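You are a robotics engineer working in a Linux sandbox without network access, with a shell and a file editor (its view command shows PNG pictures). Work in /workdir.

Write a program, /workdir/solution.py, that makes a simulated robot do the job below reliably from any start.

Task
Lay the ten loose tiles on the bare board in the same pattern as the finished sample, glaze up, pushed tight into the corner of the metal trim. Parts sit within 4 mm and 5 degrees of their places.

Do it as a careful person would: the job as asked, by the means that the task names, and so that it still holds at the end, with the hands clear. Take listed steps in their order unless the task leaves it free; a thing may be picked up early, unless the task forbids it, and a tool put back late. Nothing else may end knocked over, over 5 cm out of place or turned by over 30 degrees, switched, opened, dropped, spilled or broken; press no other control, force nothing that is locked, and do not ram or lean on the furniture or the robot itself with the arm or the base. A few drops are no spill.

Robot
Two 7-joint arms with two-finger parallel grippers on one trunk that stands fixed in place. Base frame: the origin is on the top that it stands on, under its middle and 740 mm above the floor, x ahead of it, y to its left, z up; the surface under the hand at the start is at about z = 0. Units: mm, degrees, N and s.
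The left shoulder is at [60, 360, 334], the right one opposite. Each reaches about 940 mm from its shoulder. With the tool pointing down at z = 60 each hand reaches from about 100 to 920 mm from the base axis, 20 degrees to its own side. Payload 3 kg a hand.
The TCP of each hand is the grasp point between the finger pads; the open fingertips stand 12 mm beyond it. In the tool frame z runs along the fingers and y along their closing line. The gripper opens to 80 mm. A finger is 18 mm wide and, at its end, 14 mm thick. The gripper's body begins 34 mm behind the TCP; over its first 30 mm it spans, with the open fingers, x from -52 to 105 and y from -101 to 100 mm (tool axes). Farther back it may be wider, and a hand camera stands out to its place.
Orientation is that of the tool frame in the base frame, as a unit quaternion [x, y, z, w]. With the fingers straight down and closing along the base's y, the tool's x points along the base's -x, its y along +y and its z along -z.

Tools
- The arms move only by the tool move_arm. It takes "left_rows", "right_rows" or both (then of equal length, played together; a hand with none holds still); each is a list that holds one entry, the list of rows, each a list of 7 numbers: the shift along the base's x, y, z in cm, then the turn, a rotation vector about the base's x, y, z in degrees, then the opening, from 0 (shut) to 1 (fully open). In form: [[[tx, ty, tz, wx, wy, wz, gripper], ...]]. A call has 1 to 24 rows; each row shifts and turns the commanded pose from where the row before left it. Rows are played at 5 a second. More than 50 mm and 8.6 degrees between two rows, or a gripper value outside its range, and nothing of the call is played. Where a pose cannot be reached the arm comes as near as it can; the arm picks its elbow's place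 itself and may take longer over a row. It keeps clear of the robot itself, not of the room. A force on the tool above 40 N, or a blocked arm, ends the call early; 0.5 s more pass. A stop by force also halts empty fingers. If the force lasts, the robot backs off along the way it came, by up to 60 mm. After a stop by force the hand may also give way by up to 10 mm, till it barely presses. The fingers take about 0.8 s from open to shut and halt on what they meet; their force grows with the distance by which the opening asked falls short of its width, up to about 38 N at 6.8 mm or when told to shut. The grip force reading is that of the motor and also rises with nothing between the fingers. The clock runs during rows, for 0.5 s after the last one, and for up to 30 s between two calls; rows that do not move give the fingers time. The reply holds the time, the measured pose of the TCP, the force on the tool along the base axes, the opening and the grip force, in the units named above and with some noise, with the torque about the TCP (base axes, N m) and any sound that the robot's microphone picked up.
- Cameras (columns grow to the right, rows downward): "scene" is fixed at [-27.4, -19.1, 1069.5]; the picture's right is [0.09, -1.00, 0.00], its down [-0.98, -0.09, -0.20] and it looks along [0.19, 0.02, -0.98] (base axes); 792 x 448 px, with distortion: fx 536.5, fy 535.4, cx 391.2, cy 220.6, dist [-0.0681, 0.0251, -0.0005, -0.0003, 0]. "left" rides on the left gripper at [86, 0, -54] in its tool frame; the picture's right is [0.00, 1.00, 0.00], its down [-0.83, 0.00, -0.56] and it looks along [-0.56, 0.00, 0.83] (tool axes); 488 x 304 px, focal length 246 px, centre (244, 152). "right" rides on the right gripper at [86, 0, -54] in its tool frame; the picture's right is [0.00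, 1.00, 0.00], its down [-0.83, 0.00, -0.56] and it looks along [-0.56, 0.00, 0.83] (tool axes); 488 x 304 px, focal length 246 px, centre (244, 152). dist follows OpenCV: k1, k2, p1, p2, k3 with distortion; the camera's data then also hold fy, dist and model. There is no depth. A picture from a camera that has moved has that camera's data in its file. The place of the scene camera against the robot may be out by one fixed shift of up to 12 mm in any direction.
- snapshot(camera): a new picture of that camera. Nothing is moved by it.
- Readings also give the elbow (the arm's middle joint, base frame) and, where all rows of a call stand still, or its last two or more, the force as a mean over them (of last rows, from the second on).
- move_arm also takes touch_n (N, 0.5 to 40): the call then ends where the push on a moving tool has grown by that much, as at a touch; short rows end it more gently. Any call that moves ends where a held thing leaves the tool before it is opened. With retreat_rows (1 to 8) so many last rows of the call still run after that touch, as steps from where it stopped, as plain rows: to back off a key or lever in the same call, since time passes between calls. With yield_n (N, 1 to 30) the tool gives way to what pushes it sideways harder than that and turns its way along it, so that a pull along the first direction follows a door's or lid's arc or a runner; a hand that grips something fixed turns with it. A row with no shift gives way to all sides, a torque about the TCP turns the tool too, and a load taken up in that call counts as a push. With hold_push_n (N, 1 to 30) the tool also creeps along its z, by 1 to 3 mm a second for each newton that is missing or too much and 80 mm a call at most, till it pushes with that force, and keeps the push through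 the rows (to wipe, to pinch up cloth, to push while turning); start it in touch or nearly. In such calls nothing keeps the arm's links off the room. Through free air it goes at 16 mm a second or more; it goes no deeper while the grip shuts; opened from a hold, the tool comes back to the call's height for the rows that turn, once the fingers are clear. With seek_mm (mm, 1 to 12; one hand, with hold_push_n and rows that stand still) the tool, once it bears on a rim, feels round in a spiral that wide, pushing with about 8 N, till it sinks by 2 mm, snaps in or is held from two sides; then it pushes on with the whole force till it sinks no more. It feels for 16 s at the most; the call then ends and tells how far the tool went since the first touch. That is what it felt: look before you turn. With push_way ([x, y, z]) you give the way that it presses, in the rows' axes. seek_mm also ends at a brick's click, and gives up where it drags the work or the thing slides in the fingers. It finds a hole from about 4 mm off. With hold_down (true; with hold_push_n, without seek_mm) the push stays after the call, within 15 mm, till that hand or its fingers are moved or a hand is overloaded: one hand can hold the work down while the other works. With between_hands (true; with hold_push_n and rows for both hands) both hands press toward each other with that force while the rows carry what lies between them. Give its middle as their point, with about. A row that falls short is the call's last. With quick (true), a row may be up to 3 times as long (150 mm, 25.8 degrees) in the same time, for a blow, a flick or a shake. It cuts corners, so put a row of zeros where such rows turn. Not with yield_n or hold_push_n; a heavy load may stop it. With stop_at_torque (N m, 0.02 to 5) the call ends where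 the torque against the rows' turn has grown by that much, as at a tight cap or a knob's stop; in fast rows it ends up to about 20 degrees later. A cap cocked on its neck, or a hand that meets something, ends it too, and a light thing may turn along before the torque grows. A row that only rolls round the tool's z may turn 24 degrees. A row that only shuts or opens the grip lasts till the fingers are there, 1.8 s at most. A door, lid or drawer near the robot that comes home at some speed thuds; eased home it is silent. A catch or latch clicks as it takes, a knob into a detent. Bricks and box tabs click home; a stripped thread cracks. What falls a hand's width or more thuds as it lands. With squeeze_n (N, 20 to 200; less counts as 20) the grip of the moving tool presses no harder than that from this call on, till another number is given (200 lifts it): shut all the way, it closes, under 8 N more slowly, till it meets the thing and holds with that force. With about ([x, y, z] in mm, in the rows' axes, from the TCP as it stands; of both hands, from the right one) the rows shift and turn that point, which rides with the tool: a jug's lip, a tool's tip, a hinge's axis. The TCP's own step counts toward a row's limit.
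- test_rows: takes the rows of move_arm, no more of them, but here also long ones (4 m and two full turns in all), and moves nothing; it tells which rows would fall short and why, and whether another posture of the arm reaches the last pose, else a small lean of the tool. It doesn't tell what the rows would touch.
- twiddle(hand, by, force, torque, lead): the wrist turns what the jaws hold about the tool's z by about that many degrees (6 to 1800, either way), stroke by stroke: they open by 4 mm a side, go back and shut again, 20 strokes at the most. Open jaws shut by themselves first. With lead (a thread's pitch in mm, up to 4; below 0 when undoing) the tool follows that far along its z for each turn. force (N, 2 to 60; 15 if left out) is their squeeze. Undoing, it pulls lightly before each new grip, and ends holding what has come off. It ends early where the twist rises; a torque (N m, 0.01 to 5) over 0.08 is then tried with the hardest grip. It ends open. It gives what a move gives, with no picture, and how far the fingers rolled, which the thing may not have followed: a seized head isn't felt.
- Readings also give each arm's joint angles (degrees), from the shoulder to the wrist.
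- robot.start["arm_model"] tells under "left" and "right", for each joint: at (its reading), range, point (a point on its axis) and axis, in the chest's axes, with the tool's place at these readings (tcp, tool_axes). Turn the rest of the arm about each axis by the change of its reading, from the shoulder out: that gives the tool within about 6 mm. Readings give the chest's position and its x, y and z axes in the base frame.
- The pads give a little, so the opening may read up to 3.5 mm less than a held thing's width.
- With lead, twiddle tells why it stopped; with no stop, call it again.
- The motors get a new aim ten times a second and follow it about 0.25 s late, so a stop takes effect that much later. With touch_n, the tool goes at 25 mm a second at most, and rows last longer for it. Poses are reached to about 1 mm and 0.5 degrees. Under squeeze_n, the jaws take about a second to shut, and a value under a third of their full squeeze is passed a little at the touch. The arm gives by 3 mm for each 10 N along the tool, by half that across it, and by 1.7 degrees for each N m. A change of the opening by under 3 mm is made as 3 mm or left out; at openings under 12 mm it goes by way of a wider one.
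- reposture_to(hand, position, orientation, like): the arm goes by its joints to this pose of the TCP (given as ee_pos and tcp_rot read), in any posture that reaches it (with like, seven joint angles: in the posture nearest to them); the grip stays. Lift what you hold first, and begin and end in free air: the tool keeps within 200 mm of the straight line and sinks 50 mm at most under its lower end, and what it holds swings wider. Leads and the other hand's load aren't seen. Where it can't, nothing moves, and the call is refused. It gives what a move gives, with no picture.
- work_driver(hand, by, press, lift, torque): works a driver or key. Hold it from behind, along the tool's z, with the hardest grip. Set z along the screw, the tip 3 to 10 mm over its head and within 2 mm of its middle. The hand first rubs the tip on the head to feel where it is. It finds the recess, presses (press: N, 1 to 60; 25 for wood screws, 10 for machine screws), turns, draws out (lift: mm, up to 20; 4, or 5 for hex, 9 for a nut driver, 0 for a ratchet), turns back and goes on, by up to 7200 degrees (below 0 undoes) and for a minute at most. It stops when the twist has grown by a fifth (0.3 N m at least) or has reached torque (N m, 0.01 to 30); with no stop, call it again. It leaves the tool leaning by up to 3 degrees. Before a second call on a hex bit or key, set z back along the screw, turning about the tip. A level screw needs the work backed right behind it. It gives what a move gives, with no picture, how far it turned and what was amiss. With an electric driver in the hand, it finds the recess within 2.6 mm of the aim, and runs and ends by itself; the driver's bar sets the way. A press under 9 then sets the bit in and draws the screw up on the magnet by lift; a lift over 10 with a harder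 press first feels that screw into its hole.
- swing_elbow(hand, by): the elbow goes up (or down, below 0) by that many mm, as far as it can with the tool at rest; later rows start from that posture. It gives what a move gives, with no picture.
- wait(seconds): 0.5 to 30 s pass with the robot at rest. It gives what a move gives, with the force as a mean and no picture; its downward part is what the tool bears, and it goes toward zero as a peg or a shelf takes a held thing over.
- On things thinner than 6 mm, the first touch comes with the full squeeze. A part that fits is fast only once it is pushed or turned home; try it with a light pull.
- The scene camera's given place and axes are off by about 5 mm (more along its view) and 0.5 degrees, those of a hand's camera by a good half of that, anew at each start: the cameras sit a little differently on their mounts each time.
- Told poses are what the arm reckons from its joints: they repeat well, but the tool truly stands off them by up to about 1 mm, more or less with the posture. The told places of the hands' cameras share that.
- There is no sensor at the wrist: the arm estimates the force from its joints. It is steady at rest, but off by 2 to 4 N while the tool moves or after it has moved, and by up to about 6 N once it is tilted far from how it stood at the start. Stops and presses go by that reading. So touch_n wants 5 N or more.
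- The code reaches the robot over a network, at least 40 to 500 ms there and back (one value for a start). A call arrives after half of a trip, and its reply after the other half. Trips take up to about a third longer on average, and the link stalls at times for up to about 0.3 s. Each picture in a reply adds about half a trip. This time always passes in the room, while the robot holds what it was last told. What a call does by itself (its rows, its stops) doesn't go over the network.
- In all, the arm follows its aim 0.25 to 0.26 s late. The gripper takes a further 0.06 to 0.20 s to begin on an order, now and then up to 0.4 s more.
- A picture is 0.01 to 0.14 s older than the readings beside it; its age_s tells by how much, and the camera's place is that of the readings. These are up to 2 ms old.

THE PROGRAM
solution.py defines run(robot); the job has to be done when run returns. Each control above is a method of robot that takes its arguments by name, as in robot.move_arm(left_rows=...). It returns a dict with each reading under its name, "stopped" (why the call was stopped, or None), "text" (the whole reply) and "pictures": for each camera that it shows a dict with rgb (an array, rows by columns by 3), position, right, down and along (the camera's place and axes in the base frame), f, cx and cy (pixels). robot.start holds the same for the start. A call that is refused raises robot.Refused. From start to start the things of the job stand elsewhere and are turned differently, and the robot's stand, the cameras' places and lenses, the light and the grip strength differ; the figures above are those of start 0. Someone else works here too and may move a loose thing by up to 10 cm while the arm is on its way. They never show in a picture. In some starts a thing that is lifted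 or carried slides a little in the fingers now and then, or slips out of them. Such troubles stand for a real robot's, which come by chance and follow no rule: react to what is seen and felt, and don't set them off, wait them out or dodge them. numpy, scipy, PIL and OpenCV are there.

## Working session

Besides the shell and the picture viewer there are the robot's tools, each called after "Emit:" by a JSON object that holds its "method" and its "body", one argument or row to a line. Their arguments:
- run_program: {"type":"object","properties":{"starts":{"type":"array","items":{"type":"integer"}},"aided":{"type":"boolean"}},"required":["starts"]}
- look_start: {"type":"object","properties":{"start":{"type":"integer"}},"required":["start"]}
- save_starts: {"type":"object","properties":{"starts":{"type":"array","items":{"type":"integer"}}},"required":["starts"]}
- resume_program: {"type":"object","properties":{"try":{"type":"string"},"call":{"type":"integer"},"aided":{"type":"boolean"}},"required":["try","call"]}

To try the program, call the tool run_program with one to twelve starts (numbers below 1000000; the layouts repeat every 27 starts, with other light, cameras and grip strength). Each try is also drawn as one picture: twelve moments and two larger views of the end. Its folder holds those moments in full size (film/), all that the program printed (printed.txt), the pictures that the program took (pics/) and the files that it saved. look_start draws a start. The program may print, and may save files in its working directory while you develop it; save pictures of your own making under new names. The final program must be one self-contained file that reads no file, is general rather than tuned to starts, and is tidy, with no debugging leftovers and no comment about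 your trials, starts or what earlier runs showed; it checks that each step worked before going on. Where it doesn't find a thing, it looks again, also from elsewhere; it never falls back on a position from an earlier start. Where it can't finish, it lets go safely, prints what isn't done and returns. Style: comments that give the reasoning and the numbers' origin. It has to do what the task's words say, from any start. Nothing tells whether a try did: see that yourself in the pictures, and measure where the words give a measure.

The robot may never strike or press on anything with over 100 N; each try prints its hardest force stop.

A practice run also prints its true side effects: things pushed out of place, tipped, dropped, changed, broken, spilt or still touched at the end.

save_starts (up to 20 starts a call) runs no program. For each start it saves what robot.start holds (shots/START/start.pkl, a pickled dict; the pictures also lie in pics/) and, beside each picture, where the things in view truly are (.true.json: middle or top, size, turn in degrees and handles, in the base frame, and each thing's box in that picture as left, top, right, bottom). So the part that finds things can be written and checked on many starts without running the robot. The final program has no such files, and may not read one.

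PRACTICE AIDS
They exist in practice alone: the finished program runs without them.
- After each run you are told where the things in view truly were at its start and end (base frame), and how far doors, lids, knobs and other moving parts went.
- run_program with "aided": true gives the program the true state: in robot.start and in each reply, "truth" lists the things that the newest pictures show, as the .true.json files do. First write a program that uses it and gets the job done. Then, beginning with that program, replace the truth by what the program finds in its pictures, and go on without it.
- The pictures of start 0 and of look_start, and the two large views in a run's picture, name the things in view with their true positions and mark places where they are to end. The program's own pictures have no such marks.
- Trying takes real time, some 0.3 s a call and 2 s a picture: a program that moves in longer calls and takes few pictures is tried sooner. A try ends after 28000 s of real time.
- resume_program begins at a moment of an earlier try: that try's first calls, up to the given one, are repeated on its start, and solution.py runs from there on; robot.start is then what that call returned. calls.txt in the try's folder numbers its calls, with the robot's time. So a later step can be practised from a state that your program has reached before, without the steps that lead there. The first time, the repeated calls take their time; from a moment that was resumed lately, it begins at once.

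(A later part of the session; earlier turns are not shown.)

```bash
cd /workdir && cat src/00_head.py src/10_things.py src/20_arm.py; cat dev/data.py dev/trace.py
```

```text
"""Lay ten loose tiles on the bare board in the pattern of the finished sample.

The hand cameras survey the table and find the board, the sample and the tiles. The pattern is
read off the sample, counted from the corner of its trim. Working outward from the corner of the
board's trim, each tile is set down a finger's thickness short of its place, pushed home from its
two open sides, and measured before the next one is fetched.

Units are mm, degrees and N. A pose is a 4 x 4 matrix in the base frame.
"""
import collections
import contextlib
import copy
import heapq
import itertools

import cv2
import numpy as np
from scipy import ndimage
from scipy.spatial.transform import Rotation

HANDS = ("left", "right")


class Trouble(Exception):
    """A step did not work out; the robot looks again and tries anew."""

    blame = 0.3                  # added to that way's cost: enough to try an equally good one


class Blocked(Trouble):
    """A move did not work out, so that way is to be shunned."""

    blame = 2.5


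# ---------------------------------------------------------------------------------------------
# Poses
# ---------------------------------------------------------------------------------------------

def shift(x=0.0, y=0.0, z=0.0):
    pose = np.eye(4)
    pose[:3, 3] = x, y, z
    return pose


def turn(axis, degrees):
    i, j = {"x": (1, 2), "y": (2, 0), "z": (0, 1)}[axis]
    c, s = np.cos(np.radians(degrees)), np.sin(np.radians(degrees))
    pose = np.eye(4)
    pose[[i, i, j, j], [i, j, i, j]] = c, -s, s, c
    return pose


def flat_pose(x, y, yaw, z=0.0):
    return shift(x, y, z) @ turn("z", yaw)


def nudge(step):
    """The pose of a shift (first three numbers) and a rotation vector (last three)."""
    pose = shift(*step[:3])
    pose[:3, :3] = Rotation.from_rotvec(step[3:], degrees=True).as_matrix()
    return pose


def inverse(pose):
    return np.linalg.inv(pose)


def apply(pose, points):
    return np.asarray(points, float) @ pose[:3, :3].T + pose[:3, 3]


def yaw_of(pose):
    return np.degrees(np.arctan2(pose[1, 0], pose[0, 0]))


def tilt_of(pose):
    return np.degrees(np.arccos(np.clip(pose[..., 2, 2], -1, 1)))


def wrap(degrees, period=360):
    return (degrees + period / 2) % period - period / 2


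def length(vectors):
    return np.linalg.norm(vectors, axis=-1)


def step_between(a, b):
    """Shift and rotation vector, in base axes, that lead from pose a to pose b."""
    spin = Rotation.from_matrix(b[:3, :3] @ a[:3, :3].T).as_rotvec(degrees=True)
    return b[:3, 3] - a[:3, 3], spin


def apart(a, b):
    """Level distance between two poses."""
    return length(a[:2, 3] - b[:2, 3])


FINGERS_DOWN = turn("y", 180)


# ---------------------------------------------------------------------------------------------
# The things of the job. Their sizes are measured on the parts; their places are always seen.
# ---------------------------------------------------------------------------------------------

CELLS, PITCH, JOINT = 4, 52.0, 1.0   # the pattern has 4 x 4 cells; a tile is a joint short of them
TILE_CELLS = {"yellow": 1, "blue": 1, "green": 2, "white": 2}
TILE_HEIGHT, TILE_RIM = 12.0, 9.5    # the rim is where the glaze's bevel meets the side
GLAZE_LINE = 5.0                     # below this a tile's side is bare clay
BOARD_TOP, TRIM_TOP, TRIM_WIDTH = 12.7, 24.0, 8.0
LEVELS = (0, BOARD_TOP, BOARD_TOP + TILE_HEIGHT)    # where a tile that has fallen can lie flat
BOARD_INSIDE = 218.0                 # from the trim's inner face to the open edge opposite
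BOARD_MIDDLE = shift(*[(BOARD_INSIDE - TRIM_WIDTH) / 2] * 2)
# The sample is a tiled board like ours that leans on an easel. This is the middle of its glazed
# face in the easel's frame, which lies under the easel's middle with x pointing to its back.
FACE_ON_EASEL = shift(-29.4, 0, 156.4) @ turn("z", 180) @ turn("y", 60)

LOW_MARGIN = 2.5                     # kept beside tiles and trim: the errors of seeing and moving
TALLEST = 340.0                      # what is allowed for where things are unknown: the easel and a third
TALL_MARGIN = 7.0                    # kept round the easel and other people's things


def box(pose, low, high, sideways=0.0, upward=0.0):
    """A box as (pose of its middle, half sizes), grown by margins."""
    low, high = np.array(low, float), np.array(high, float)
    return pose @ shift(*(low + high) / 2), (high - low) / 2 + (sideways, sideways, upward)


def box_gaps(balls, boxes):
    """Gap between each ball (..., 4) and the nearest of the boxes."""
    gaps = np.full(balls.shape[:-1], np.inf)
    for pose, half in boxes:
        beyond = np.abs((balls[..., :3] - pose[:3, 3]) @ pose[:3, :3]) - half
        gaps = np.minimum(gaps, length(np.maximum(beyond, 0)) + np.minimum(beyond.max(-1), 0))
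    return gaps - balls[..., 3]


def as_balls(points, radius=0.0):
    return np.concatenate([points, np.full((*np.shape(points)[:-1], 1), radius)], -1)


def pieces(path, z, size):
    """A level path cut into pieces of about a given size: (pieces, two ends, xyz)."""
    cut = []
    for a, b in zip(path, path[1:]):
        points = np.linspace((*a, z), (*b, z), int(length(np.subtract(a, b)) / size) + 2)
        cut += zip(points, points[1:])
    return np.array(cut)


class Tile:
    """A tile one or two cells long. Its frame is under its middle, x along its length."""

    def __init__(self, colour, pose):
        self.colour, self.cells, self.pose = colour, TILE_CELLS[colour], pose
        self.half = (np.array([self.cells, 1]) * PITCH - JOINT) / 2
        self.symmetry = 90 * self.cells     # turned by this, it looks the same
        self.outline = self.half * [(1, 1), (-1, 1), (-1, -1), (1, -1), (1, 1)]

    def __str__(self):
        return f"{self.colour} {'square' if self.cells == 1 else 'oblong'} tile"

    def at(self, pose):
        return Tile(self.colour, pose)

    def flat(self, level):
        return self.at(flat_pose(*self.pose[:2, 3], yaw_of(self.pose), level))

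    def is_askew(self):
        return tilt_of(self.pose) > 3

    def rests(self, boxes):
        """Whether it lies flat on the table, or on these boxes with support round its middle."""
        below = self.at(shift(z=-TILE_RIM)).balls()[:, :3]
        held = below[box_gaps(as_balls(apply(self.pose, below)), boxes) < 1, :2]
        balanced = len(held) > 0 and (held.min(0) * held.max(0) < 1).all()
        return not self.is_askew() and (self.pose[2, 3] < 2 or balanced)

    def boxes(self, margin=LOW_MARGIN):
        return [box(self.pose, (*-self.half, 0), (*self.half, TILE_HEIGHT), margin)]

    def solids(self):
        return [box(self.pose, (*-self.half, 0), (*self.half, TILE_RIM))]

    def edges(self):
        return np.vstack([pieces(self.outline, z, 14) for z in (TILE_RIM, 0)])

    def corners(self):
        return apply(self.pose, np.c_[self.outline[:4], np.zeros(4)])

    def balls(self):
        """Balls that fill the tile."""
        r = TILE_HEIGHT / 2 - 0.5
        xs, ys = (np.linspace(r - half, half - r, n)
                  for half, n in zip(self.half, (2 * self.cells + 1, 3)))
        return as_balls(apply(self.pose, [(x, y, TILE_HEIGHT / 2) for x in xs for y in ys]), r)


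class CloseUp(Tile):
    """A tile from close by, where its bevel and its glaze line show as edges of their own."""

    def __init__(self, tile):
        super().__init__(tile.colour, tile.pose)
        self.top = self.half - (TILE_HEIGHT - TILE_RIM)

    def solids(self):
        return super().solids() + [box(self.pose, (*-self.top, 0), (*self.top, TILE_HEIGHT))]

    def edges(self):
        return np.vstack([super().edges(), pieces(self.outline, GLAZE_LINE, 14),
                          pieces(np.sign(self.outline) * self.top, TILE_HEIGHT, 14)])


class Board:
    """Its frame is under the inner corner of its trim, x and y along the two strips."""

    def __init__(self, pose):
        self.pose = pose

    def middle(self):
        return (self.pose @ BOARD_MIDDLE)[:3, 3]

    def boxes(self, margin=LOW_MARGIN):
        low = -TRIM_WIDTH, -TRIM_WIDTH, 0
        return [box(self.pose, low, high, margin) for high in (
            (BOARD_INSIDE, BOARD_INSIDE, BOARD_TOP), (0, BOARD_INSIDE, TRIM_TOP),
            (BOARD_INSIDE, 0, TRIM_TOP))]

    def solids(self):
        return self.boxes(0)

    def edges(self):
        a, b = -TRIM_WIDTH, BOARD_INSIDE
        return np.vstack([pieces([(b, 0), (b, b), (0, b)], BOARD_TOP, 20),
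                          pieces([(a, b), (a, a), (b, a), (b, 0), (0, 0), (0, b), (a, b)], TRIM_TOP, 20),
                          pieces([(a, a), (b, a), (b, b), (a, b), (a, a)], 0, 20)])


class Work:
    """The board and its tiles as one thing."""

    def __init__(self, board, tiles):
        self.pose = board.pose
        self.parts = [Board(np.eye(4))]
        self.parts += [CloseUp(tile.at(inverse(board.pose) @ tile.pose)) for tile in tiles]

    def __str__(self):
        return "board"

    def solids(self):
        return [(self.pose @ pose, half) for part in self.parts for pose, half in part.solids()]

    def edges(self):
        return np.vstack([apply(part.pose, part.edges()) for part in self.parts])


class Easel:
    def __init__(self, pose, shades=None):
        self.pose, self.shades = pose, shades   # the shade of each of the sample's cells

    def boxes(self, margin=TALL_MARGIN):
        """Foot plate, front ledge, prop and the sample itself."""
        return [box(self.pose, (-100, -120, 0), (100, 120, 13), margin, margin),
                box(self.pose, (-100, -120, 0), (-66, 120, 46), margin, margin),
                box(self.pose, (0, -113, 0), (75, 113, 200), margin, margin),
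                box(self.pose @ FACE_ON_EASEL, (-114, -114, -TRIM_TOP), (114, 114, 0), margin, margin)]

    def solids(self):
        return self.boxes(0)


class Scene:
    """What is believed to be where."""

    def __init__(self):
        self.board = self.easel = None
        self.loose, self.laid = [], []
        self.places = []                    # the pattern: tiles in the board's frame, in order
        self.table = None                   # outline of the table top
        self.clutter = []                   # boxes round other people's things
        self.fenced = [(-1500, 1500)]       # stretches of y that are only passed high up

    def low_things(self):
        return self.loose + self.laid + ([self.board] if self.board else [])

    def tall_boxes(self):
        fences = [box(np.eye(4), (-400, low, 0), (1100, high, TALLEST)) for low, high in self.fenced]
        return fences + self.clutter + (self.easel.boxes() if self.easel else [])

    def low_boxes(self, without=None):
        return [each for thing in self.low_things() if thing is not without for each in thing.boxes()]

    def solids(self, without=()):
        """What can hide something from a camera."""
        things = [thing for thing in self.low_things() + [self.easel] if thing not in without]
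        return [each for thing in things for each in thing.solids()]

    def strays(self):
        """The loose tiles that lie on the board, wholly or in part."""
        return [tile for tile in self.loose if tile.pose[2, 3] > 2
                and box_gaps(tile.flat(0).balls(), self.board.solids()).min() < 2]

    def perched(self):
        """The loose tiles that don't simply lie on the table or the board."""
        return [tile for tile in self.loose if not self.bears(tile)]

    def bears(self, tile):
        return tile.rests(self.board.solids()[:1])

    def missing(self):
        """The colours of the tiles that the pattern needs and that aren't accounted for."""
        have = collections.Counter(tile.colour for tile in self.loose + self.laid)
        return list((collections.Counter(place.colour for place in self.places) - have).elements())

    def accept(self, tile):
        """Counts a tile as laid. Once it lies tight, its place is surer than any measurement."""
        tile.pose = self.board.pose @ self.places[len(self.laid)].pose
        self.loose.remove(tile)
        self.laid.append(tile)

    def move_board(self, pose):
        """The board takes along what lies on it."""
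        change = pose @ inverse(self.board.pose)
        for thing in self.laid + self.strays() + [self.board]:
            thing.pose = change @ thing.pose

    def supposing(self, board, laid, loose):
        """A scene to plan in, with the board at a pose and tiles laid at places on it."""
        scene = copy.copy(self)
        scene.board, scene.loose = Board(board), loose
        scene.laid = [place.at(board @ place.pose) for place in laid]
        return scene

    def without(self, tile):
        scene = copy.copy(self)
        scene.loose = [other for other in self.loose if other is not tile]
        return scene

    def inside_table(self, point):
        """How far inside the table's edge a point is."""
        return cv2.pointPolygonTest(self.table, (float(point[0]), float(point[1])), True)


# ---------------------------------------------------------------------------------------------
# The arms: kinematics and outline
# ---------------------------------------------------------------------------------------------

# Link lengths are the distances between the joint points of robot.start["arm_model"].
UPPER_ARM, FOREARM, ELBOW_OFFSET, WRIST_OFFSET, WRIST_TO_TCP = 316.0, 384.0, 82.5, 88.0, 207.0
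# Each joint's frame in the frame before it (modified Denavit-Hartenberg convention).
JOINT_FRAMES = [turn("x", twist) @ shift(a, 0, d) for twist, a, d in (
    (0, 0, 0), (-90, 0, 0), (90, 0, UPPER_ARM), (90, ELBOW_OFFSET, 0),
    (-90, -ELBOW_OFFSET, FOREARM), (90, 0, 0), (90, WRIST_OFFSET, 0))]
FINGER_TIP, FINGER_WIDTH, FINGER_THICKNESS, FULL_OPENING = 12.0, 18.0, 14.0, 80.0

# The robot's outline as balls (x, y, z, radius), sized from side views of it.
LINK_BALLS = [np.array(balls, float) for balls in (
    [(0, -75, 0, 56), (0, -30, 0, 60), (0, -25, -65, 60), (0, -5, -120, 58), (0, 0, -170, 57)],
    [(0, 0, 30, 60), (0, 0, 75, 56), (0, -65, 25, 60), (0, -120, 5, 58), (0, -170, 0, 57)],
    [(0, 0, -100, 58), (30, 20, -55, 58), (82, 25, 0, 55), (82, 60, 0, 52)],
    [(0, 0, 25, 55), (0, 0, 60, 52), (-45, 45, 25, 58), (-82, 100, 0, 57)],
    [(0, 0, -225, 56), (0, 35, -185, 48), (0, 72, -140, 33), (0, 84, -100, 31), (0, 88, -58, 36),
     (0, 35, 0, 50), (0, 80, 0, 50)],
    [(0, 0, 0, 50), (45, 0, 0, 48), (88, 38, 0, 46), (88, -10, 0, 46)],
    [(0, 0, 50, 46), (0, 0, 80, 45)])]
HAND_BALLS = np.array(
    [(0, y, z, 25) for y in (-79, -53, -27, 0, 27, 53, 79) for z in (-57, -92)]
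    + [(91, 0, -70, 21), (62, 0, -84, 12), (38, 0, -94, 14), (-27, 0, -62, 25),
       (0, 62, -135, 30), (0, -62, -135, 30)], float)
PEDESTAL_BALLS = np.array(       # from the foot of an arm's first axis
    [(0, 0, 15, 74), (-2, 0, 65, 66), (0, 0, 115, 58), (-60, 0, 65, 66), (-55, 38, 15, 56),
     (-55, -38, 15, 56), (-105, 42, 15, 54), (-105, -42, 15, 54)], float)
POST_BALLS = np.array(           # the post between the arms: foot, cross bar and leaning pole
< truncated lines 375-423 >
... = []                  # pairs of postures that the controller wouldn't link
        self.chance = np.random.default_rng(0)
        self.read(start)
        self.aim = self.pose                # the commanded pose, which rows count from
        picture = start["pictures"][name]
        camera = shift(*picture["position"])
        axes = np.transpose([picture["right"], picture["down"], picture["along"]])
        camera[:3, :3] = Rotation.from_matrix(axes).as_matrix()
        self.mount = inverse(self.pose) @ camera    # the camera in the tool frame; refined later
        self.woods = []                     # the table's colour in each of its pictures

    def posture_of(self, readings):
        return self.zeros + self.signs * np.asarray(readings, float)

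    def readings_of(self, posture):
        return ((posture - self.zeros) * self.signs).tolist()

    def read(self, reply):
        self.posture = self.posture_of(reply[self.name + "_joint angles"])
        self.pose = shift(*reply[self.name + "_ee_pos"])
        self.pose[:3, :3] = Rotation.from_quat(reply[self.name + "_tcp_rot"]).as_matrix()
        self.width = reply[self.name + "_gripper_width"]

    def is_parked(self):
        return np.abs(self.posture - self.parked).max() < 10

    def idleness(self):
        """A small penalty for changing arms."""
        return 0.8 * self.is_parked()

    def frames(self, postures):
        """Poses of the seven links and of the tool, each (n, 4, 4)."""
        angles = np.radians(np.atleast_2d(postures))
        pose = shift(*self.shoulder)[None]
        frames = []
        for joint_frame, angle in zip(JOINT_FRAMES, angles.T):
            spin = np.tile(np.eye(4), (len(angle), 1, 1))
            spin[:, 0, 0] = spin[:, 1, 1] = np.cos(angle)
            spin[:, 1, 0], spin[:, 0, 1] = np.sin(angle), -np.sin(angle)
            pose = pose @ joint_frame @ spin
            frames.append(pose)
        return frames + [pose @ self.tool_frame]

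    def tool_at(self, posture):
        return self.frames(posture)[-1][0]

    def balls(self, frames):
        """The outline of each link and of the hand."""
        return [carry_balls(*pair) for pair in zip(frames, self.link_balls + [HAND_BALLS])]

    def outline(self, posture):
        return np.concatenate(self.balls(self.frames(posture)), axis=1)

    def postures_for(self, tool):
        """All postures that put the tool at a pose, one for every 4 degrees of the spare joint.

        The wrist lies on a circle round the tool's axis. Its distance from the shoulder fixes
        the elbow's angle; the other joints then follow in closed form, with two ways each for
        the wrist's bend and for the shoulder.
        """
        flange = tool @ inverse(self.tool_frame)
        outward = flange[:3, :3].T @ ((flange[:3, 3] - self.shoulder) * (1, 1, 0))
        q7 = np.radians(np.arange(-180, 180, 4.0)) - np.arctan2(outward[1], outward[0])
        q7, bend, flip = (a.ravel() for a in np.meshgrid(q7, (1, -1), (1, -1)))

        def mix(angle, a, b):
            return np.cos(angle)[:, None] * a + np.sin(angle)[:, None] * b

        def dot(a, b):
            return (a * b).sum(-1)

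        x6, y6 = mix(-q7, flange[:3, 0], flange[:3, 1]), -flange[:3, 2]
        back = self.shoulder - (flange[:3, 3] - WRIST_OFFSET * x6)
        upper, lower = np.hypot(UPPER_ARM, ELBOW_OFFSET), np.hypot(FOREARM, ELBOW_OFFSET)
        with np.errstate(invalid="ignore"):     # out of reach gives NaN, which is sorted out below
            q4 = (np.arctan2(UPPER_ARM, ELBOW_OFFSET) + np.arctan2(FOREARM, ELBOW_OFFSET) - 2 * np.pi
                  + np.arccos((upper ** 2 + lower ** 2 - dot(back, back)) / (2 * upper * lower)))
            back_x = ELBOW_OFFSET * (1 - np.cos(q4)) - UPPER_ARM * np.sin(q4)
            back_y = ELBOW_OFFSET * np.sin(q4) - UPPER_ARM * np.cos(q4) - FOREARM
            u, v = dot(back, x6), dot(back, y6)
            q6 = np.arctan2(u, v) + bend * np.arccos(back_y / np.hypot(u, v))
            z5, x5 = mix(q6, y6, x6), mix(-q6, x6, y6)
            x4 = (back - back_y[:, None] * z5) / back_x[:, None]
            q5 = np.arctan2(dot(np.cross(x4, x5), z5), dot(x4, x5))
            x3, z3 = mix(-q4, x4, z5), mix(q4, z5, x4)
            q1 = np.arctan2(flip * z3[:, 1], flip * z3[:, 0])
            q2 = flip * np.arccos(np.clip(z3[:, 2], -1, 1))
            q3 = np.arctan2(flip * np.cross(z3, x3)[:, 2], -flip * x3[:, 2])
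            middle = self.limits.mean(0)
            postures = middle + wrap(np.degrees([q1, q2, q3, q4, q5, q6, q7]).T - middle)
            return postures[self.joint_room(postures).min(-1) > 2]

    def joint_room(self, postures):
        return np.minimum(postures - self.limits[0], self.limits[1] - postures)

    def awkwardness(self, postures):
        """0 to 1 for an easy posture; more near a joint's end or a singularity, or twisted."""
        frames = self.frames(postures)
        axes = np.stack([frame[:, :3, 2] for frame in frames[:7]], 1)
        levers = np.stack([frames[7][:, :3, 3] - frame[:, :3, 3] for frame in frames[:7]], 1)
        jacobian = np.concatenate([np.cross(axes, levers) / UPPER_ARM, axes], -1)
        agility = np.linalg.svd(jacobian, compute_uv=False)[:, -1]
        cramped = np.clip(1 - self.joint_room(postures) / (20, 15, 20, 10, 20, 15, 25), 0, 1)
        twist = np.abs(frames[3][:, 2, 2]) + np.abs(postures[:, [2, 4]]).sum(-1) / 180
        low_elbow = np.clip((450 - frames[3][:, 2, 3]) / 100, 0, None)
        leaning_back = np.clip((-35 - postures[:, 1]) / 8, 0, None)
        stiff = np.clip(1 - agility / 0.22, 0, 1)
        return 4 * (cramped ** 2).sum(-1) + 8 * stiff ** 2 + twist + low_elbow + leaning_back
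import pickle,glob,re,sys
sys.path.insert(0,'/workdir/dev')
def runs(pat='01[123]'):
    return {int(re.search(r'start(\d+)',f).group(1)):f for f in sorted(glob.glob(f'/workdir/runs/{pat}_start*/data.pkl'))}
def load(n,pat='01[1-9]'): return pickle.load(open(runs(pat)[n],'rb'))
def source(parts='[0-9]'):
    import types
    src=''.join(open(f).read() for f in sorted(glob.glob(f'/workdir/src/{parts}*.py')))
    open('/workdir/tmp/sol.py','w').write(src)
    sys.path.insert(0,'/workdir/tmp'); sys.dont_write_bytecode=True
    import sol
    return sol
def setup(S,n,pat='01[1-9]'):
    """arms, views and a true scene"""
    import numpy as np
    d=load(n,pat); d['start']['pictures']={}
    for h in S.HANDS:
        T=S.shift(*d['start'][h+'_ee_pos']); T[:3,:3]=S.Rotation.from_quat(d['start'][h+'_tcp_rot']).as_matrix(); T=T@S.shift(86,0,-54.8)@S.turn('y',-34.22)@S.turn('z',90)
        d['start']['pictures'][h]=dict(position=T[:3,3],right=T[:3,0],down=T[:3,1],along=T[:3,2])
    arms={h:S.Arm(h,d['start']) for h in S.HANDS}; views=[]
    fixed=np.vstack([S.POST_BALLS]+[S.PEDESTAL_BALLS+(*a.shoulder[:2],0,0) for a in arms.values()])
    first=[next(l for l in d['log'] if l['hand']==h) for h in S.HANDS]
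    for k,l in enumerate(first+d['log']):
        a=arms[l['hand']]; a.pose=l['pose']; a.width=l['width']; o=arms['left' if l['hand']=='right' else 'right']
        own=np.concatenate(a.balls(a.frames(l['Q'][a.name]))[:4],1)[0]
        v=S.View(l['pic'],a,np.vstack([fixed,own,o.outline(l['Q'][o.name])[0]])); v.tag=l['tag']; v.truth=l['truth']
        if k<2: S.fit([v],[],list,(12,2),arms=[a])
        else: views.append(v)
    sc=S.Scene(); sc.clutter=[]
    for t in d['things']:
        P=S.flat_pose(*t['centre'][:2],t['yaw'])
        if 'board' in t['name']: sc.board=S.Board(P@S.turn('z',-90)@S.inverse(S.BOARD_MIDDLE))
        elif 'sample' in t['name']: sc.easel=S.Easel(P@S.turn('z',90))
        elif 'tile' in t['name'] and len(sc.loose)<10: sc.loose.append(S.Tile(t['name'].split()[0],P))
    return d,arms,views,sc
def draw(S,v,things,sc=None,scale=2,boxes=()):
    import cv2,numpy as np,itertools
    im=cv2.resize(np.ascontiguousarray(v.rgb[:,:,::-1]).astype(np.uint8),None,fx=scale,fy=scale,interpolation=cv2.INTER_CUBIC)
    def line(a,b,c): cv2.line(im,tuple(np.clip((a+.5)*scale*16-8,-1e6,1e6).astype(int)),tuple(np.clip((b+.5)*scale*16-8,-1e6,1e6).astype(int)),c,1,cv2.LINE_AA,4)
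    for t in things:
        e=S.apply(t.pose,t.edges()); e=e[v.shades_at(e.mean(1),(sc.solids() if sc else [])+t.solids())!=S.SHADE['unseen']]
        for a,b in v.project(e): line(a*.75+b*.25,a*.25+b*.75,(0,0,255))
    for pose,half in boxes:
        C=np.array(list(itertools.product((-1,1),repeat=3))); U=v.project(S.apply(pose,C*half))
        for i,j in itertools.combinations(range(8),2):
            if abs(C[i]-C[j]).sum()==2: line(U[i],U[j],(255,255,0))
    return im
def calibrated(S,n):
    d,arms,views,sc=setup(S,n); E,P=pickle.load(open('/workdir/tmp/cal.pkl','rb'))[n]
    for a,e in zip(arms.values(),E): a.mount=e
    for t,p in zip(sc.low_things(),P): t.true=t.pose; t.pose=p
    return d,arms,views,sc
def mkview(S,d,l):
    import numpy as np, copy
    d['start'].setdefault('pictures',{h:dict(position=[0,0,0],right=[1,0,0],down=[0,1,0],along=[0,0,1]) for h in S.HANDS})
    arms=d.setdefault('arms',{h:S.Arm(h,d['start']) for h in S.HANDS})
    a=arms[l['hand']]; a.pose=l['pose']; a.width=l['width']; a.mount=l['mount']; o=arms['left' if l['hand']=='right' else 'right']
    own=np.concatenate(a.balls(a.frames(l['Q'][a.name]))[:4],1)[0]
    v=S.View(l['pic'],a,np.vstack([S.fixed_balls(list(arms.values())),own,o.outline(l['Q'][o.name])[0]])); v.tag=l['tag']; v.truth=l['truth']
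    return v
def mkscene(S,l):
    s=l['scene']; sc=S.Scene()
    sc.board=None if s['board'] is None else S.Board(s['board']); sc.easel=None if s['easel'] is None else S.Easel(s['easel'])
    sc.loose=[S.Tile(*t) for t in s['loose']]; sc.laid=[S.Tile(*t) for t in s['laid']]; sc.table=s['table']; sc.clutter=s['clutter'] or []; sc.fenced=s.get('fenced',[(-1500,-900),(950,1500)])
    return sc
def sheet(ims,cols,out='/workdir/tmp/o.png',scale=1):
    import cv2,numpy as np
    ims=list(ims)+[np.zeros_like(ims[0])]*(-len(ims)%cols)
    cv2.imwrite(out,cv2.resize(np.vstack([np.hstack(ims[i:i+cols]) for i in range(0,len(ims),cols)]),None,fx=scale,fy=scale,interpolation=cv2.INTER_AREA))


# ---- development trace
import pickle as _pk, time as _tm, functools as _ft
_LOG=open('log.txt','w'); _VIEWS=[]; _HOPS=[]; _T={'t':0,'calls':0,'truth':None,'cpu':0}
np.set_printoptions(precision=1,suppress=True,linewidth=200)
def _log(*a): _LOG.write(f"[{_T['calls']} {_T['t']:.0f}s] "+' '.join(map(str,a))+'\n'); _LOG.flush()
def _p(P): return np.round([*P[:3,3],yaw_of(P),tilt_of(P)],1)
def _st(s): return s and f"{s.arm.name[0]}{_p(s.tools[-1]@inverse(FINGERS_DOWN))}c{s.cost:.1f}"
def _wrap(cls,name,fmt):
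    f=getattr(cls,name)
    def g(*a,**k):
        t=_tm.process_time(); r=f(*a,**k); s=fmt(r,*a,**k)
        if s is not None: _log(name,s,'(%.0fs)'%(_tm.process_time()-t) if _tm.process_time()-t>2 else '')
        return r
    setattr(cls,name,g)
_tr=lambda r,*a,**k: f"{r.tile} {_st(r.pick)} -> {_st(r.put)} grip {r.grip[0,3]:.0f} cost {r.cost:.1f}" if r else 'None'
_wrap(Planner,'fetch',_tr); _wrap(Planner,'aside',_tr); _wrap(Planner,'drag',lambda r,s,t:f"{t} {_p(t.pose)} {r and (_st(r.value[0]),_p(r.value[1].pose))}")
_wrap(Planner,'working_spot',lambda r,s,h: f"{(inverse(s.scene.board.pose)@r)[:2,3]}")
_wrap(Job,'stroke',lambda r,s,st:f"{_st(st)} F {_T.get('push')}")
_wrap(Eyes,'tile_correction',lambda r,s,v,t:f"{t} {(r@v.tool-v.tool)[:2,3]} {yaw_of(r):.1f} q{_T['q']}")
_wrap(Eyes,'board_correction',lambda r,s,v,*a:f"{(r@v.tool-v.tool)[:2,3]} {yaw_of(r):.1f} q{_T['q']}")
_wrap(Eyes,'get_to_know',lambda r,s:f"easel {_p(s.scene.easel.pose)} board {_p(s.scene.board.pose@BOARD_MIDDLE)} missing {s.scene.missing()} clutter {[(p[:2,3].round().tolist(),(2*h).round().tolist()) for p,h in s.scene.clutter]}")
_wrap(Eyes,'take_stock',lambda r,s,p:f"board {_p(s.scene.board.pose@BOARD_MIDDLE)} "+' '.join(t.colour[0]+str(_p(t.pose).round().astype(int)) for t in s.scene.loose))
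_wrap(Eyes,'inspect',lambda r,s,tiles,*a:f"board {_p(s.scene.board.pose@BOARD_MIDDLE)[[0,1,3]]} q{_T['q']} "+' '.join(str(np.r_[_T['job'].misfit(t,s.scene.places[s.scene.laid.index(t) if t in s.scene.laid else len(s.scene.laid)])]) for t in tiles))
_lower=Body.lower
def _lower2(s,arm,tool,*a):
    f=_T['f']
    try: _lower(s,arm,tool,*a)
    finally: _log('lower',_p(tool)[:3],'off',(arm.pose-tool)[:3,3],'dF',np.subtract(_T['f'],f))
Body.lower=_lower2
_fit=fit
def fit(views,things,*a,**k):
    before=[t.pose for t in things]; r=_fit(views,things,*a,**k); _T['q']=np.round(r,2).tolist()
    return r
_snap=Body.snap
def _snap2(s,arm):
    view=_snap(s,arm); r=_T['reply']; picture=r['pictures'][arm.name]
    sc=s.scene
    _VIEWS.append(dict(tag=str(_T['calls']),hand=arm.name,pic=dict(picture),Q={x.name:x.posture for x in s.arms},pose=arm.pose,width=arm.width,mount=arm.mount,truth=r and r.get('truth'),
        scene=dict(board=sc.board and sc.board.pose,easel=sc.easel and sc.easel.pose,loose=[(t.colour,t.pose) for t in sc.loose],laid=[(t.colour,t.pose) for t in sc.laid],table=sc.table,clutter=sc.clutter,fenced=sc.fenced)))
    return view
Body.snap=_snap2
class _R:
    def __init__(s,r): s.r=r; s.start=r.start; s.Refused=r.Refused
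    def __getattr__(s,n):
        def f(**k):
            _T['calls']+=1
            if n=='reposture_to':
                B=_T['job'].body; a=B.arms[k['hand']=='right']; _HOPS.append([_T['calls'],a.name,a.posture,a.posture_of(k['like']),B.other(a).posture,a.width,bool(_T['job'].carrying),None])
            try: r=getattr(s.r,n)(**k)
            except s.Refused as e:
                if n=='reposture_to': _HOPS[-1][-1]=str(e); _log('refused',*_HOPS[-1][1:4])
                raise
            _T['reply']=r; _T['t']=r.get('time_s',_T['t'])
            h=k.get('hand') or ('left' if 'left_rows' in k else 'right')
            if k.get('touch_n')==FIRMLY: _T['push']=np.round(np.subtract(r[h+'_wrist_force'],_T['f']),1)
            if h+'_wrist_force' in r: _T['f']=r[h+'_wrist_force']
            if r.get('stopped') or 'fall short' in r['text'] or 'out of reach' in r['text'] or 'thud' in r['text']: _log(n,'|',' '.join(l for l in r['text'].split('\n') if not l.startswith(('left_','right_','chest','time_s','left joints','right joints'))).replace('; the commanded pose now lies on the row\'s line, as far along as the tool got','')[:260])
            return r
        return f
_print=print
def print(*a):
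    _log('PRINT',*a,'q',_T.get('q')); _T['n']=_T.get('n',0)+1
    if _T['n']>=20: globals()['PATIENCE']=0
    if not a[0].startswith('Looking'): _print(*a)
_init=Job.__init__
def _init2(s,r): _init(s,r); _T['job']=s
Job.__init__=_init2
_run=run
def run(robot):
    t=_tm.time()
    try: _run(_R(robot))
    finally:
        _log('real %.0f cpu %.0f'%(_tm.time()-t,_tm.process_time()))
        _pk.dump(dict(start={k:v for k,v in robot.start.items() if k!='pictures'},log=_VIEWS,hops=_HOPS,things=robot.start.get('truth') or []),open('data.pkl','wb'))
```

```bash
cd /workdir && sed -n 28,85p src/20_arm.py; cat src/30_plan.py src/50_move.py
```

```text
       (0, 62, -135, 30), (0, -62, -135, 30)], float)
PEDESTAL_BALLS = np.array(       # from the foot of an arm's first axis
    [(0, 0, 15, 74), (-2, 0, 65, 66), (0, 0, 115, 58), (-60, 0, 65, 66), (-55, 38, 15, 56),
     (-55, -38, 15, 56), (-105, 42, 15, 54), (-105, -42, 15, 54)], float)
POST_BALLS = np.array(           # the post between the arms: foot, cross bar and leaning pole
    [(0, 0, 18, 52), (0, 0, 55, 44)]
    + [(x, y, 93, 20) for x in (-100, -65, -30, 5, 35, 63) for y in (-11, 11)]
    + [(-0.26 * rise, 0, 115 + rise, 25) for rise in range(0, 780, 30)], float)


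def finger_balls(opening):
    """Small balls along the edges of the two fingertips, larger ones up the fingers."""
    r = 3.0
    inner, outer = opening / 2 + r, opening / 2 + FINGER_THICKNESS - r
    across = FINGER_WIDTH / 2 - r
    one = [(x, y, z, r) for x in (-across, across) for y in (inner, outer)
           for z in (FINGER_TIP - r, 0)]
    one += [(0, opening / 2 + 10, -12, 10), (0, opening / 2 + 17, -26, 11)]
    return np.vstack([one, np.multiply(one, (1, -1, 1, 1))])


def carry_balls(poses, balls):
    """Balls given in a frame, at each of n poses of that frame: (n, balls, 4)."""
    centres = (poses[:, :3, :3] @ balls[:, :3].T).transpose(0, 2, 1) + poses[:, None, :3, 3]
    return np.concatenate([centres, np.broadcast_to(balls[:, 3:], (*centres.shape[:2], 1))], -1)


def ball_gaps(a, b):
    """Least gap between the balls a (n, i, 4) and b (n or 1, j, 4), for each n."""
    p, q = a[..., :3], b[..., :3]
    squares = (p * p).sum(-1)[:, :, None] + (q * q).sum(-1)[:, None] - 2 * p @ q.transpose(0, 2, 1)
    return (np.sqrt(np.maximum(squares, 0)) - a[:, :, None, 3] - b[:, None, :, 3]).min((1, 2))


class Arm:
    """One arm. A posture is its seven angles about the z axes of JOINT_FRAMES."""

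    def __init__(self, name, start):
        model = start["arm_model"][name]
        self.name = name
        self.side = 1 if name == "left" else -1
        self.shoulder = np.add(start["chest position"], model["point"][0])
        # The left arm and its readings mirror the right one.
        self.signs = np.array([-self.side, 1, -self.side, -1, -self.side, -1, -self.side])
        self.zeros = np.array([0, 0, 0, 0, 0, 180, 0])
        self.limits = np.sort(self.posture_of(np.transpose(model["range"])), axis=0)
        self.tool_frame = shift(z=WRIST_TO_TCP) @ turn("z", 180)
        mirrors = itertools.cycle([(1, -self.side, 1, 1), (1, 1, -self.side, 1)])
        self.link_balls = [balls * mirror for balls, mirror in zip(LINK_BALLS, mirrors)]
        # Pointing outward with the hand half a metre up, the arm is out of the other one's way.
        self.parked = np.array([90 * self.side, 12, 0, -75, 0, 87, 0], float)
        self.opening = FULL_OPENING
        self.letdowns = []                  # (tool pose, blame) where a step has failed
        self.refusals = []                  # pairs of postures that the controller wouldn't link
        self.chance = np.random.default_rng(0)
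        self.read(start)
        self.aim = self.pose                # the commanded pose, which rows count from
        picture = start["pictures"][name]


# ---------------------------------------------------------------------------------------------
# Finding clear postures and ways
# ---------------------------------------------------------------------------------------------

# The controller keeps the hand about 105 mm from either arm's first axis and about 20 mm from
# other links (test_rows tells so). Planning with a little more keeps it from cutting a move short.
COLUMN_RADIUS, LINK_MARGIN, POST_MARGIN = 109.0, 26.0, 12.0
TRAVEL_MARGIN = 8.0              # on top of the working margins, for moves through free air
HOVER = 45.0                     # fingertips or a carried tile: 20 mm over the laid tiles


def fixed_balls(arms):
    return np.vstack([POST_BALLS] + [PEDESTAL_BALLS + (*arm.shoulder[:2], 0, 0) for arm in arms])


class Space:
    """Where one arm may be while the other stands in a given posture."""

    def __init__(self, arm, other, other_posture, scene, without=None):
        self.arm, self.scene = arm, scene
        self.other = other.outline(other_posture)
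        self.shoulders = arm.shoulder, other.shoulder
        self.fixed = fixed_balls([arm, other])[None]
        self.tall, self.low = scene.tall_boxes(), scene.low_boxes(without)
        self.known = {}

    def robot_gaps(self, balls):
        gaps = [ball_gaps(balls, self.fixed) - POST_MARGIN,
                ball_gaps(balls, self.other) - LINK_MARGIN]
        for shoulder in self.shoulders:
            away = balls[..., :3] - shoulder
            away[..., 2] = np.maximum(away[..., 2], 0)
            gaps.append((length(away) - balls[..., 3]).min(-1) - COLUMN_RADIUS)
        return np.min(gaps, 0)

    def room_gaps(self, balls):
        """Spare room to the table top and to all that stands on it."""
        low = (balls[..., :3] - balls[..., 3:]).min((0, 1)) - 2 * TRAVEL_MARGIN
        high = (balls[..., :3] + balls[..., 3:]).max((0, 1)) + 2 * TRAVEL_MARGIN
        near = []
        for pose, half in self.tall + (self.low if low[2] < HOVER else []):
            extent = np.abs(pose[:3, :3]) @ half
            if (pose[:3, 3] + extent > low).all() and (pose[:3, 3] - extent < high).all():
                near.append((pose, half))
        return np.minimum(box_gaps(balls, near), balls[..., 2] - balls[..., 3]).min(-1)

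    def hand_gaps(self, tools, opening, load=None):
        """Spare room (to the robot, to the room) of hand, fingers and load at each tool pose."""
        hand = carry_balls(tools, np.vstack([HAND_BALLS, finger_balls(opening)]))
        robot = self.robot_gaps(hand)
        hand[:, :len(HAND_BALLS), 3] += 4   # the body's corners stand out between its balls
        if load is not None:
            carried = carry_balls(tools, load.balls())
            robot = np.minimum(robot, ball_gaps(carried, self.fixed) - LOW_MARGIN)
            hand = np.concatenate([hand, carried], 1)
        return np.array([robot, self.room_gaps(hand)])

    def is_roomy(self, tools, opening, load):
        """Whether each tool pose is fit to travel through."""
        robot, room = self.hand_gaps(tools, opening, load)
        return (robot > 0) & (room > TRAVEL_MARGIN)

    def link_gaps(self, frames):
        """Spare room (to the robot, to the room) of the arm's links in each posture."""
        links = self.arm.balls(frames)
        upper, elbow, wrist = (np.concatenate(part, 1)
                               for part in (links[:2], links[2:4], links[4:7]))
        robot = np.min([self.robot_gaps(wrist),
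                        ball_gaps(elbow, self.fixed) - LINK_MARGIN,
                        ball_gaps(np.concatenate([upper, elbow], 1), self.other) - LINK_MARGIN,
                        ball_gaps(np.concatenate([wrist, links[7]], 1), upper) - LINK_MARGIN,
                        ball_gaps(links[7], links[4][:, :5]) - POST_MARGIN], 0)
        room = self.room_gaps(np.concatenate([elbow, wrist], 1)) - TALL_MARGIN
        return np.array([robot, room])

    def postures_for(self, tool):
        """The postures for a tool pose with their costs, infinite where a link isn't clear."""
        key = tool.round(2).tobytes()
            postures = self.arm.postures_for(tool)
            costs = np.empty(0)
            if len(postures):
                gaps = self.link_gaps(self.arm.frames(postures)).min(0)
                costs = self.arm.awkwardness(postures) + np.clip(1 - gaps / 15, 0, 1)
                costs[gaps < 0] = np.inf
            self.known[key] = postures, costs

    def stance(self, tools, opening, load=None, gripping=False):
        """The postures from which straight rows lead through these tool poses, or None.

        In rows the controller moves the joints as little as it can, so each posture is followed
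        to its nearest one at the next pose. The first pose has to be fit for travelling to.
        A gripping hand mustn't have its forearm rolled over: it can't roll back and stay level.
        """
        gaps = self.hand_gaps(np.array(tools), opening, load)
        if gaps.min() < 0 or gaps[1, 0] < TRAVEL_MARGIN / 2:
            return None
        entries, costs = self.postures_for(tools[0])
        usable = np.isfinite(costs) & (np.abs(entries[:, 4]) < (80 if gripping else 180))
        entries, costs = entries[usable], costs[usable]
        reached = entries
        for before, tool in zip(tools, tools[1:]):
            if not np.isfinite(costs).any():
                return None
            postures, next_costs = self.postures_for(tool)
            if not len(postures):
                return None
            moves = length(reached[:, None] - postures[None])
            nearest = moves.argmin(1)
            costs = np.maximum(costs, next_costs[nearest])
            costs[moves.min(1) > 15 + 0.5 * length(tool[:3, 3] - before[:3, 3])] = np.inf
            reached = postures[nearest]
        blame = sum(part for tool, part in self.arm.letdowns if apart(tool, tools[0]) < 12
                    and length(np.concatenate(step_between(tools[0], tool))) < 12)
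        if not np.isfinite(costs).any() or blame > 2 * Blocked.blame:
            return None
        costs = costs + np.clip(1 - gaps[0].min() / 12, 0, 1) + blame
        good = costs < costs.min() + 1
        return Stance(self.arm, tools, opening, entries[good], costs[good])

    def sweep(self, start, end):
        """Postures from start to end by the joints, so close that no part moves much over 10 mm."""
        levers = np.array([700, 700, 500, 500, 250, 250, 110])
        count = int(length(np.radians(end - start) * levers) / 10) + 2
        return np.linspace(start, end, count)

    def is_clear(self, frames, opening, load, slack=1.0):
        """Whether a sweep keeps its margins. From an end that is short of one, the gap must grow."""
        def keeps(gaps):
            so_far = np.maximum.accumulate(gaps, 1)
            to_come = np.maximum.accumulate(gaps[:, ::-1], 1)[:, ::-1]
            needed = np.minimum(np.minimum(so_far, to_come), [[0], [TRAVEL_MARGIN]])
            return (gaps > needed - slack).all()

        return keeps(self.hand_gaps(frames[-1], opening, load)) and keeps(self.link_gaps(frames))

    def hops(self, start, end, opening, load, halvings=3):
        """The postures by which reposture_to gets from start to end in the clear, or None.

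        It allows 200 mm off the straight line and 50 mm under its lower end, and refuses to tilt a
        load by more than about 9 degrees. A load is also kept low and over the table, so that it
        lands flat if it slips. A hop that breaks one of these rules is halved.
        """
        frames = self.arm.frames(self.sweep(start, end))
        points, middle = frames[-1][:, :3, 3], (start + end) / 2
        detour = points - np.linspace(points[0], points[-1], len(points))
        fine = length(detour).max() < 170 and points[:, 2].min() > points[[0, -1], 2].min() - 35
        if load is not None:
            carried = frames[-1] @ load.pose
            if min(map(self.scene.inside_table, carried[::3, :2, 3])) < 0:
                return None
            fine &= tilt_of(carried).max() < 6 and -6 < detour[:, 2].min() and detour[:, 2].max() < 20
        refused = any(length(start - a) + length(end - b) < 20 for a, b in self.arm.refusals)
        if fine and not refused:
            return [end] if self.is_clear(frames, opening, load) else None
        if not halvings:
            return None
        if load is not None:
            halfway = carried[len(carried) // 2]
            level = flat_pose(*halfway[:2, 3], yaw_of(halfway), carried[[0, -1], 2, 3].mean())
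            postures = self.arm.postures_for(level @ inverse(load.pose))
            near = postures[length(postures - middle) < 0.4 * length(end - start)]
            if not len(near):
                return None
            middle = near[length(near - middle).argmin()]
        frames = self.arm.frames(middle)
        if not self.is_roomy(frames[-1], opening, load)[0] or self.link_gaps(frames).min() < 0:
            return None
        first = self.hops(start, middle, opening, load, halvings - 1)
        second = first and self.hops(middle, end, opening, load, halvings - 1)
        return second and first + second

    def waypoints(self, start, goal, opening, load):
        """Clear postures scattered between two tool poses and close round each; low with a load."""
        low, chance = load is not None, self.arm.chance
        grip = inverse(load.pose) if low else FINGERS_DOWN
        rises = (0, 15) if low else (0, 60, 160, 300)
        tools = [shift(z=rise) @ end for end in (start, goal) for rise in rises]
        tools += [shift(*chance.normal(0, 70, 2)) @ end for end in (start, goal) for _ in range(12)]
        for _ in range(60):
            x, y, z = chance.normal(start[:3, 3] + chance.uniform() * (goal - start)[:3, 3], 130)
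            z = HOVER if low else chance.uniform(100, max(380, z))
            tools.append(flat_pose(x, y, chance.uniform(-180, 180), z) @ grip)
        found = []
        for tool in itertools.compress(tools, self.is_roomy(np.array(tools), opening, load)):
            postures, costs = self.postures_for(tool)
            order = np.argsort(costs + chance.uniform(0, 1, len(costs)))[:2]
            found += [postures[i] for i in order if costs[i] < 5]
        return found

    def route(self, stance, opening, load=None):
        """Postures that lead from the present one into a stance, or None."""
        start = self.arm.posture
        order = np.argsort(stance.costs + length(stance.postures - start) / 300)[:12:2]
        goals, costs = stance.postures[order], stance.costs[order]
        between = stance.way
        for _ in range(4):
            way = self.search(np.array([*goals, start, *between]), 300 * costs, opening, load)
            if way:
                stance.way = way
                break
            between = self.waypoints(self.arm.pose, stance.tools[0], opening, load)
        return way

    def search(self, nodes, goal_costs, opening, load):
        """A* over the nodes (goals first, then the start); a link is only tested when it is due."""
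        goals = len(goal_costs)
        efforts = length(nodes[:, None] - nodes[None]) + 30
        to_go = (efforts[:, :goals] + goal_costs).min(1)
        to_go[:goals] = goal_costs
        queue, ways, tests = [(0.0, 0.0, goals, goals)], {}, 0
        while queue and tests < 400:
            _, spent, node, parent = heapq.heappop(queue)
            if node in ways:
                continue
            tests += 1
            link = self.hops(nodes[parent], nodes[node], opening, load) if ways else []
            if link is None:
                continue
            ways[node] = ways.get(parent, []) + link
            if node < goals:
                return ways[node]
            for following in np.argsort(efforts[node])[:25].tolist() + list(range(goals)):
                if following not in ways:
                    total = spent + efforts[node, following]
                    heapq.heappush(queue, (total + 1.5 * to_go[following], total, following, node))
        return None


class Stance:
    """Tool poses that one arm can run through in rows, and the postures to begin from."""

    def __init__(self, arm, tools, opening, postures, costs):
        self.arm, self.tools, self.opening = arm, tools, opening
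        self.postures, self.costs = postures, costs
        self.cost = costs.min()
        self.way = []                       # the last route that was found into it


def cheapest(options, make, bound=np.inf):
    """The best of (penalty, *arguments) options; make gives a thing with a cost, or None."""
    best = None
    for penalty, *arguments in sorted(options, key=lambda option: option[0]):
        if penalty >= bound - 0.1:
            break
        made = make(*arguments)
        if made is not None and made.cost + penalty < bound:
            made.cost += penalty
            best, bound = made, made.cost
    return best


# ---------------------------------------------------------------------------------------------
# Moving
# ---------------------------------------------------------------------------------------------

GENTLY = 10.0                    # N that end a descent; the force reading is off by up to 4


class Body:
    """The robot's two arms. One works at a time while the other is parked."""

    def __init__(self, robot, scene):
        self.robot, self.scene = robot, scene
        self.arms = [Arm(name, robot.start) for name in HANDS]
        self.stance = None                  # the one entered last

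    def other(self, arm):
        return self.arms[arm is self.arms[0]]

    def spaces(self, without=None, scene=None):
        """Each arm's space once the other arm is parked."""
        return [Space(arm, self.other(arm), self.other(arm).parked, scene or self.scene, without)
                for arm in self.arms]

    def space(self, arm, without=None):
        """An arm's space as the other one stands now."""
        return Space(arm, self.other(arm), self.other(arm).posture, self.scene, without)

    def blame(self, trouble):
        if self.stance:
            self.stance.arm.letdowns.append((self.stance.tools[0], trouble.blame))

    def snap(self, arm):
        picture = self.robot.snapshot(camera=arm.name)["pictures"][arm.name]
        other = self.other(arm)
        own = [link[0] for link in arm.balls(arm.frames(arm.posture))[:4]]
        return View(picture, arm, np.vstack([fixed_balls(self.arms), other.outline(other.posture)[0], *own]))

    def call(self, arm, target, tool, **arguments):
        """Runs a motion and raises Trouble unless the hand got to the target."""
        reply = tool(**arguments)
        for each in self.arms:
            each.read(reply)
        cut_short = reply["stopped"] or "out of reach" in reply["text"]
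        arm.aim = arm.pose if cut_short else target     # as the controller has it
        if "left the tool" in str(reply["stopped"]):
            raise Trouble("a tile slipped out of the fingers")
        miss, twist = step_between(arm.pose, target)
        if cut_short or length(miss) > 8 or length(twist) > 3:  # more than it gives in a push
            raise Blocked(f"the {arm.name} hand fell short")

    def glide(self, arm, path, row=25.0, **feel):
        """Straight rows through a path of tool poses; a number in the path sets the opening."""
        rows, target, opening = [], arm.aim, arm.opening
        for item in path:
            if np.isscalar(item):
                opening = float(item)
                rows.append((target, opening, [0.0] * 6))
                continue
            move, spin = step_between(target, item)
            count = int(max(length(move) / row, length(spin) / 6)) + 1   # well inside a row's limits
            for _ in range(count):
                turned = nudge([0, 0, 0, *spin / count]) @ target
                turned[:3, 3] = target[:3, 3] + move / count
                target = turned
                rows.append((target, opening, [*(move / count / 10).tolist(), *(spin / count).tolist()]))
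        for first in range(0, len(rows), 24):
            part = rows[first:first + 24]
            call = {arm.name + "_rows": [[step + [gap / FULL_OPENING] for _, gap, step in part]]}
            try:
                if feel and "fall short" in self.robot.test_rows(**call)["text"]:
                    raise Blocked(f"the {arm.name} hand would fall short")
                arm.opening = part[-1][1]
                self.call(arm, part[-1][0], self.robot.move_arm, **call, **feel)
            except self.robot.Refused as refusal:
                raise Blocked(f"a move was refused: {refusal}") from refusal

    def lower(self, arm, tool, slack=2.0, touches=1):
        """Straight down to a pose. Within the slack the hand creeps, and a touch is arriving.

        With more than one touch, the hand goes on for as long as what it meets gives way.
        """
        for _ in range(touches):
            height = arm.pose[2, 3] - tool[2, 3]
            rises = [rise for rise in (TILE_HEIGHT + 8, *np.arange(slack, 0, -1)) if rise < height]
            with contextlib.suppress(Blocked):
                self.glide(arm, [above(tool, rise) for rise in (*rises, 0)], touch_n=GENTLY)
            if not 2 < arm.pose[2, 3] - tool[2, 3] < height - 2:
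                break
        if arm.pose[2, 3] - tool[2, 3] > slack or apart(arm.pose, tool) > STAND_OFF:
            raise Blocked(f"the {arm.name} hand didn't get down")

    def lift(self, arm, height=HOVER + BOARD_TOP + FINGER_TIP):
        """Straight up to a height, unless the hand is there already."""
        if arm.pose[2, 3] < height - 2:
            self.glide(arm, [above(arm.aim, height - arm.aim[2, 3])])

    def hop(self, arm, posture):
        """Goes to a posture by the joints. Tells whether the controller agreed to."""
        target = arm.tool_at(posture)
        try:
            if np.abs(posture - arm.posture).max() > 0.3:
                self.call(arm, target, self.robot.reposture_to, hand=arm.name,
                          position=target[:3, 3].tolist(), like=arm.readings_of(posture),
                          orientation=Rotation.from_matrix(target[:3, :3]).as_quat().tolist())
        except self.robot.Refused:
            arm.refusals.append((arm.posture, posture))
            return False
        return True

    def travel(self, stance, load=None):
        """Through free air into a stance, in postures chosen here rather than by the controller."""
        arm, space = stance.arm, self.space(stance.arm)
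        self.stance = stance
        for _ in range(5):
            way = space.route(stance, arm.width, load)
            if way is None:
                break
            # The joints may share a turn a little otherwise than asked, so each hop is checked anew.
            if all(space.is_clear(arm.frames(space.sweep(arm.posture, posture)), arm.width, load, 4)
                   and self.hop(arm, posture) for posture in way):
                return
        raise Blocked(f"no clear way for the {arm.name} arm")

    def park(self, arm):
        if not arm.is_parked():
            self.travel(Stance(arm, [arm.tool_at(arm.parked)], arm.opening,
                               arm.parked[None], np.zeros(1)))

    def enter(self, stance):
        """Parks the other arm, sets the empty hand's opening and goes to a stance's first pose."""
        self.park(self.other(stance.arm))
        self.travel(stance)
        if abs(stance.arm.width - stance.opening) > 2:
            self.glide(stance.arm, [stance.opening])
```

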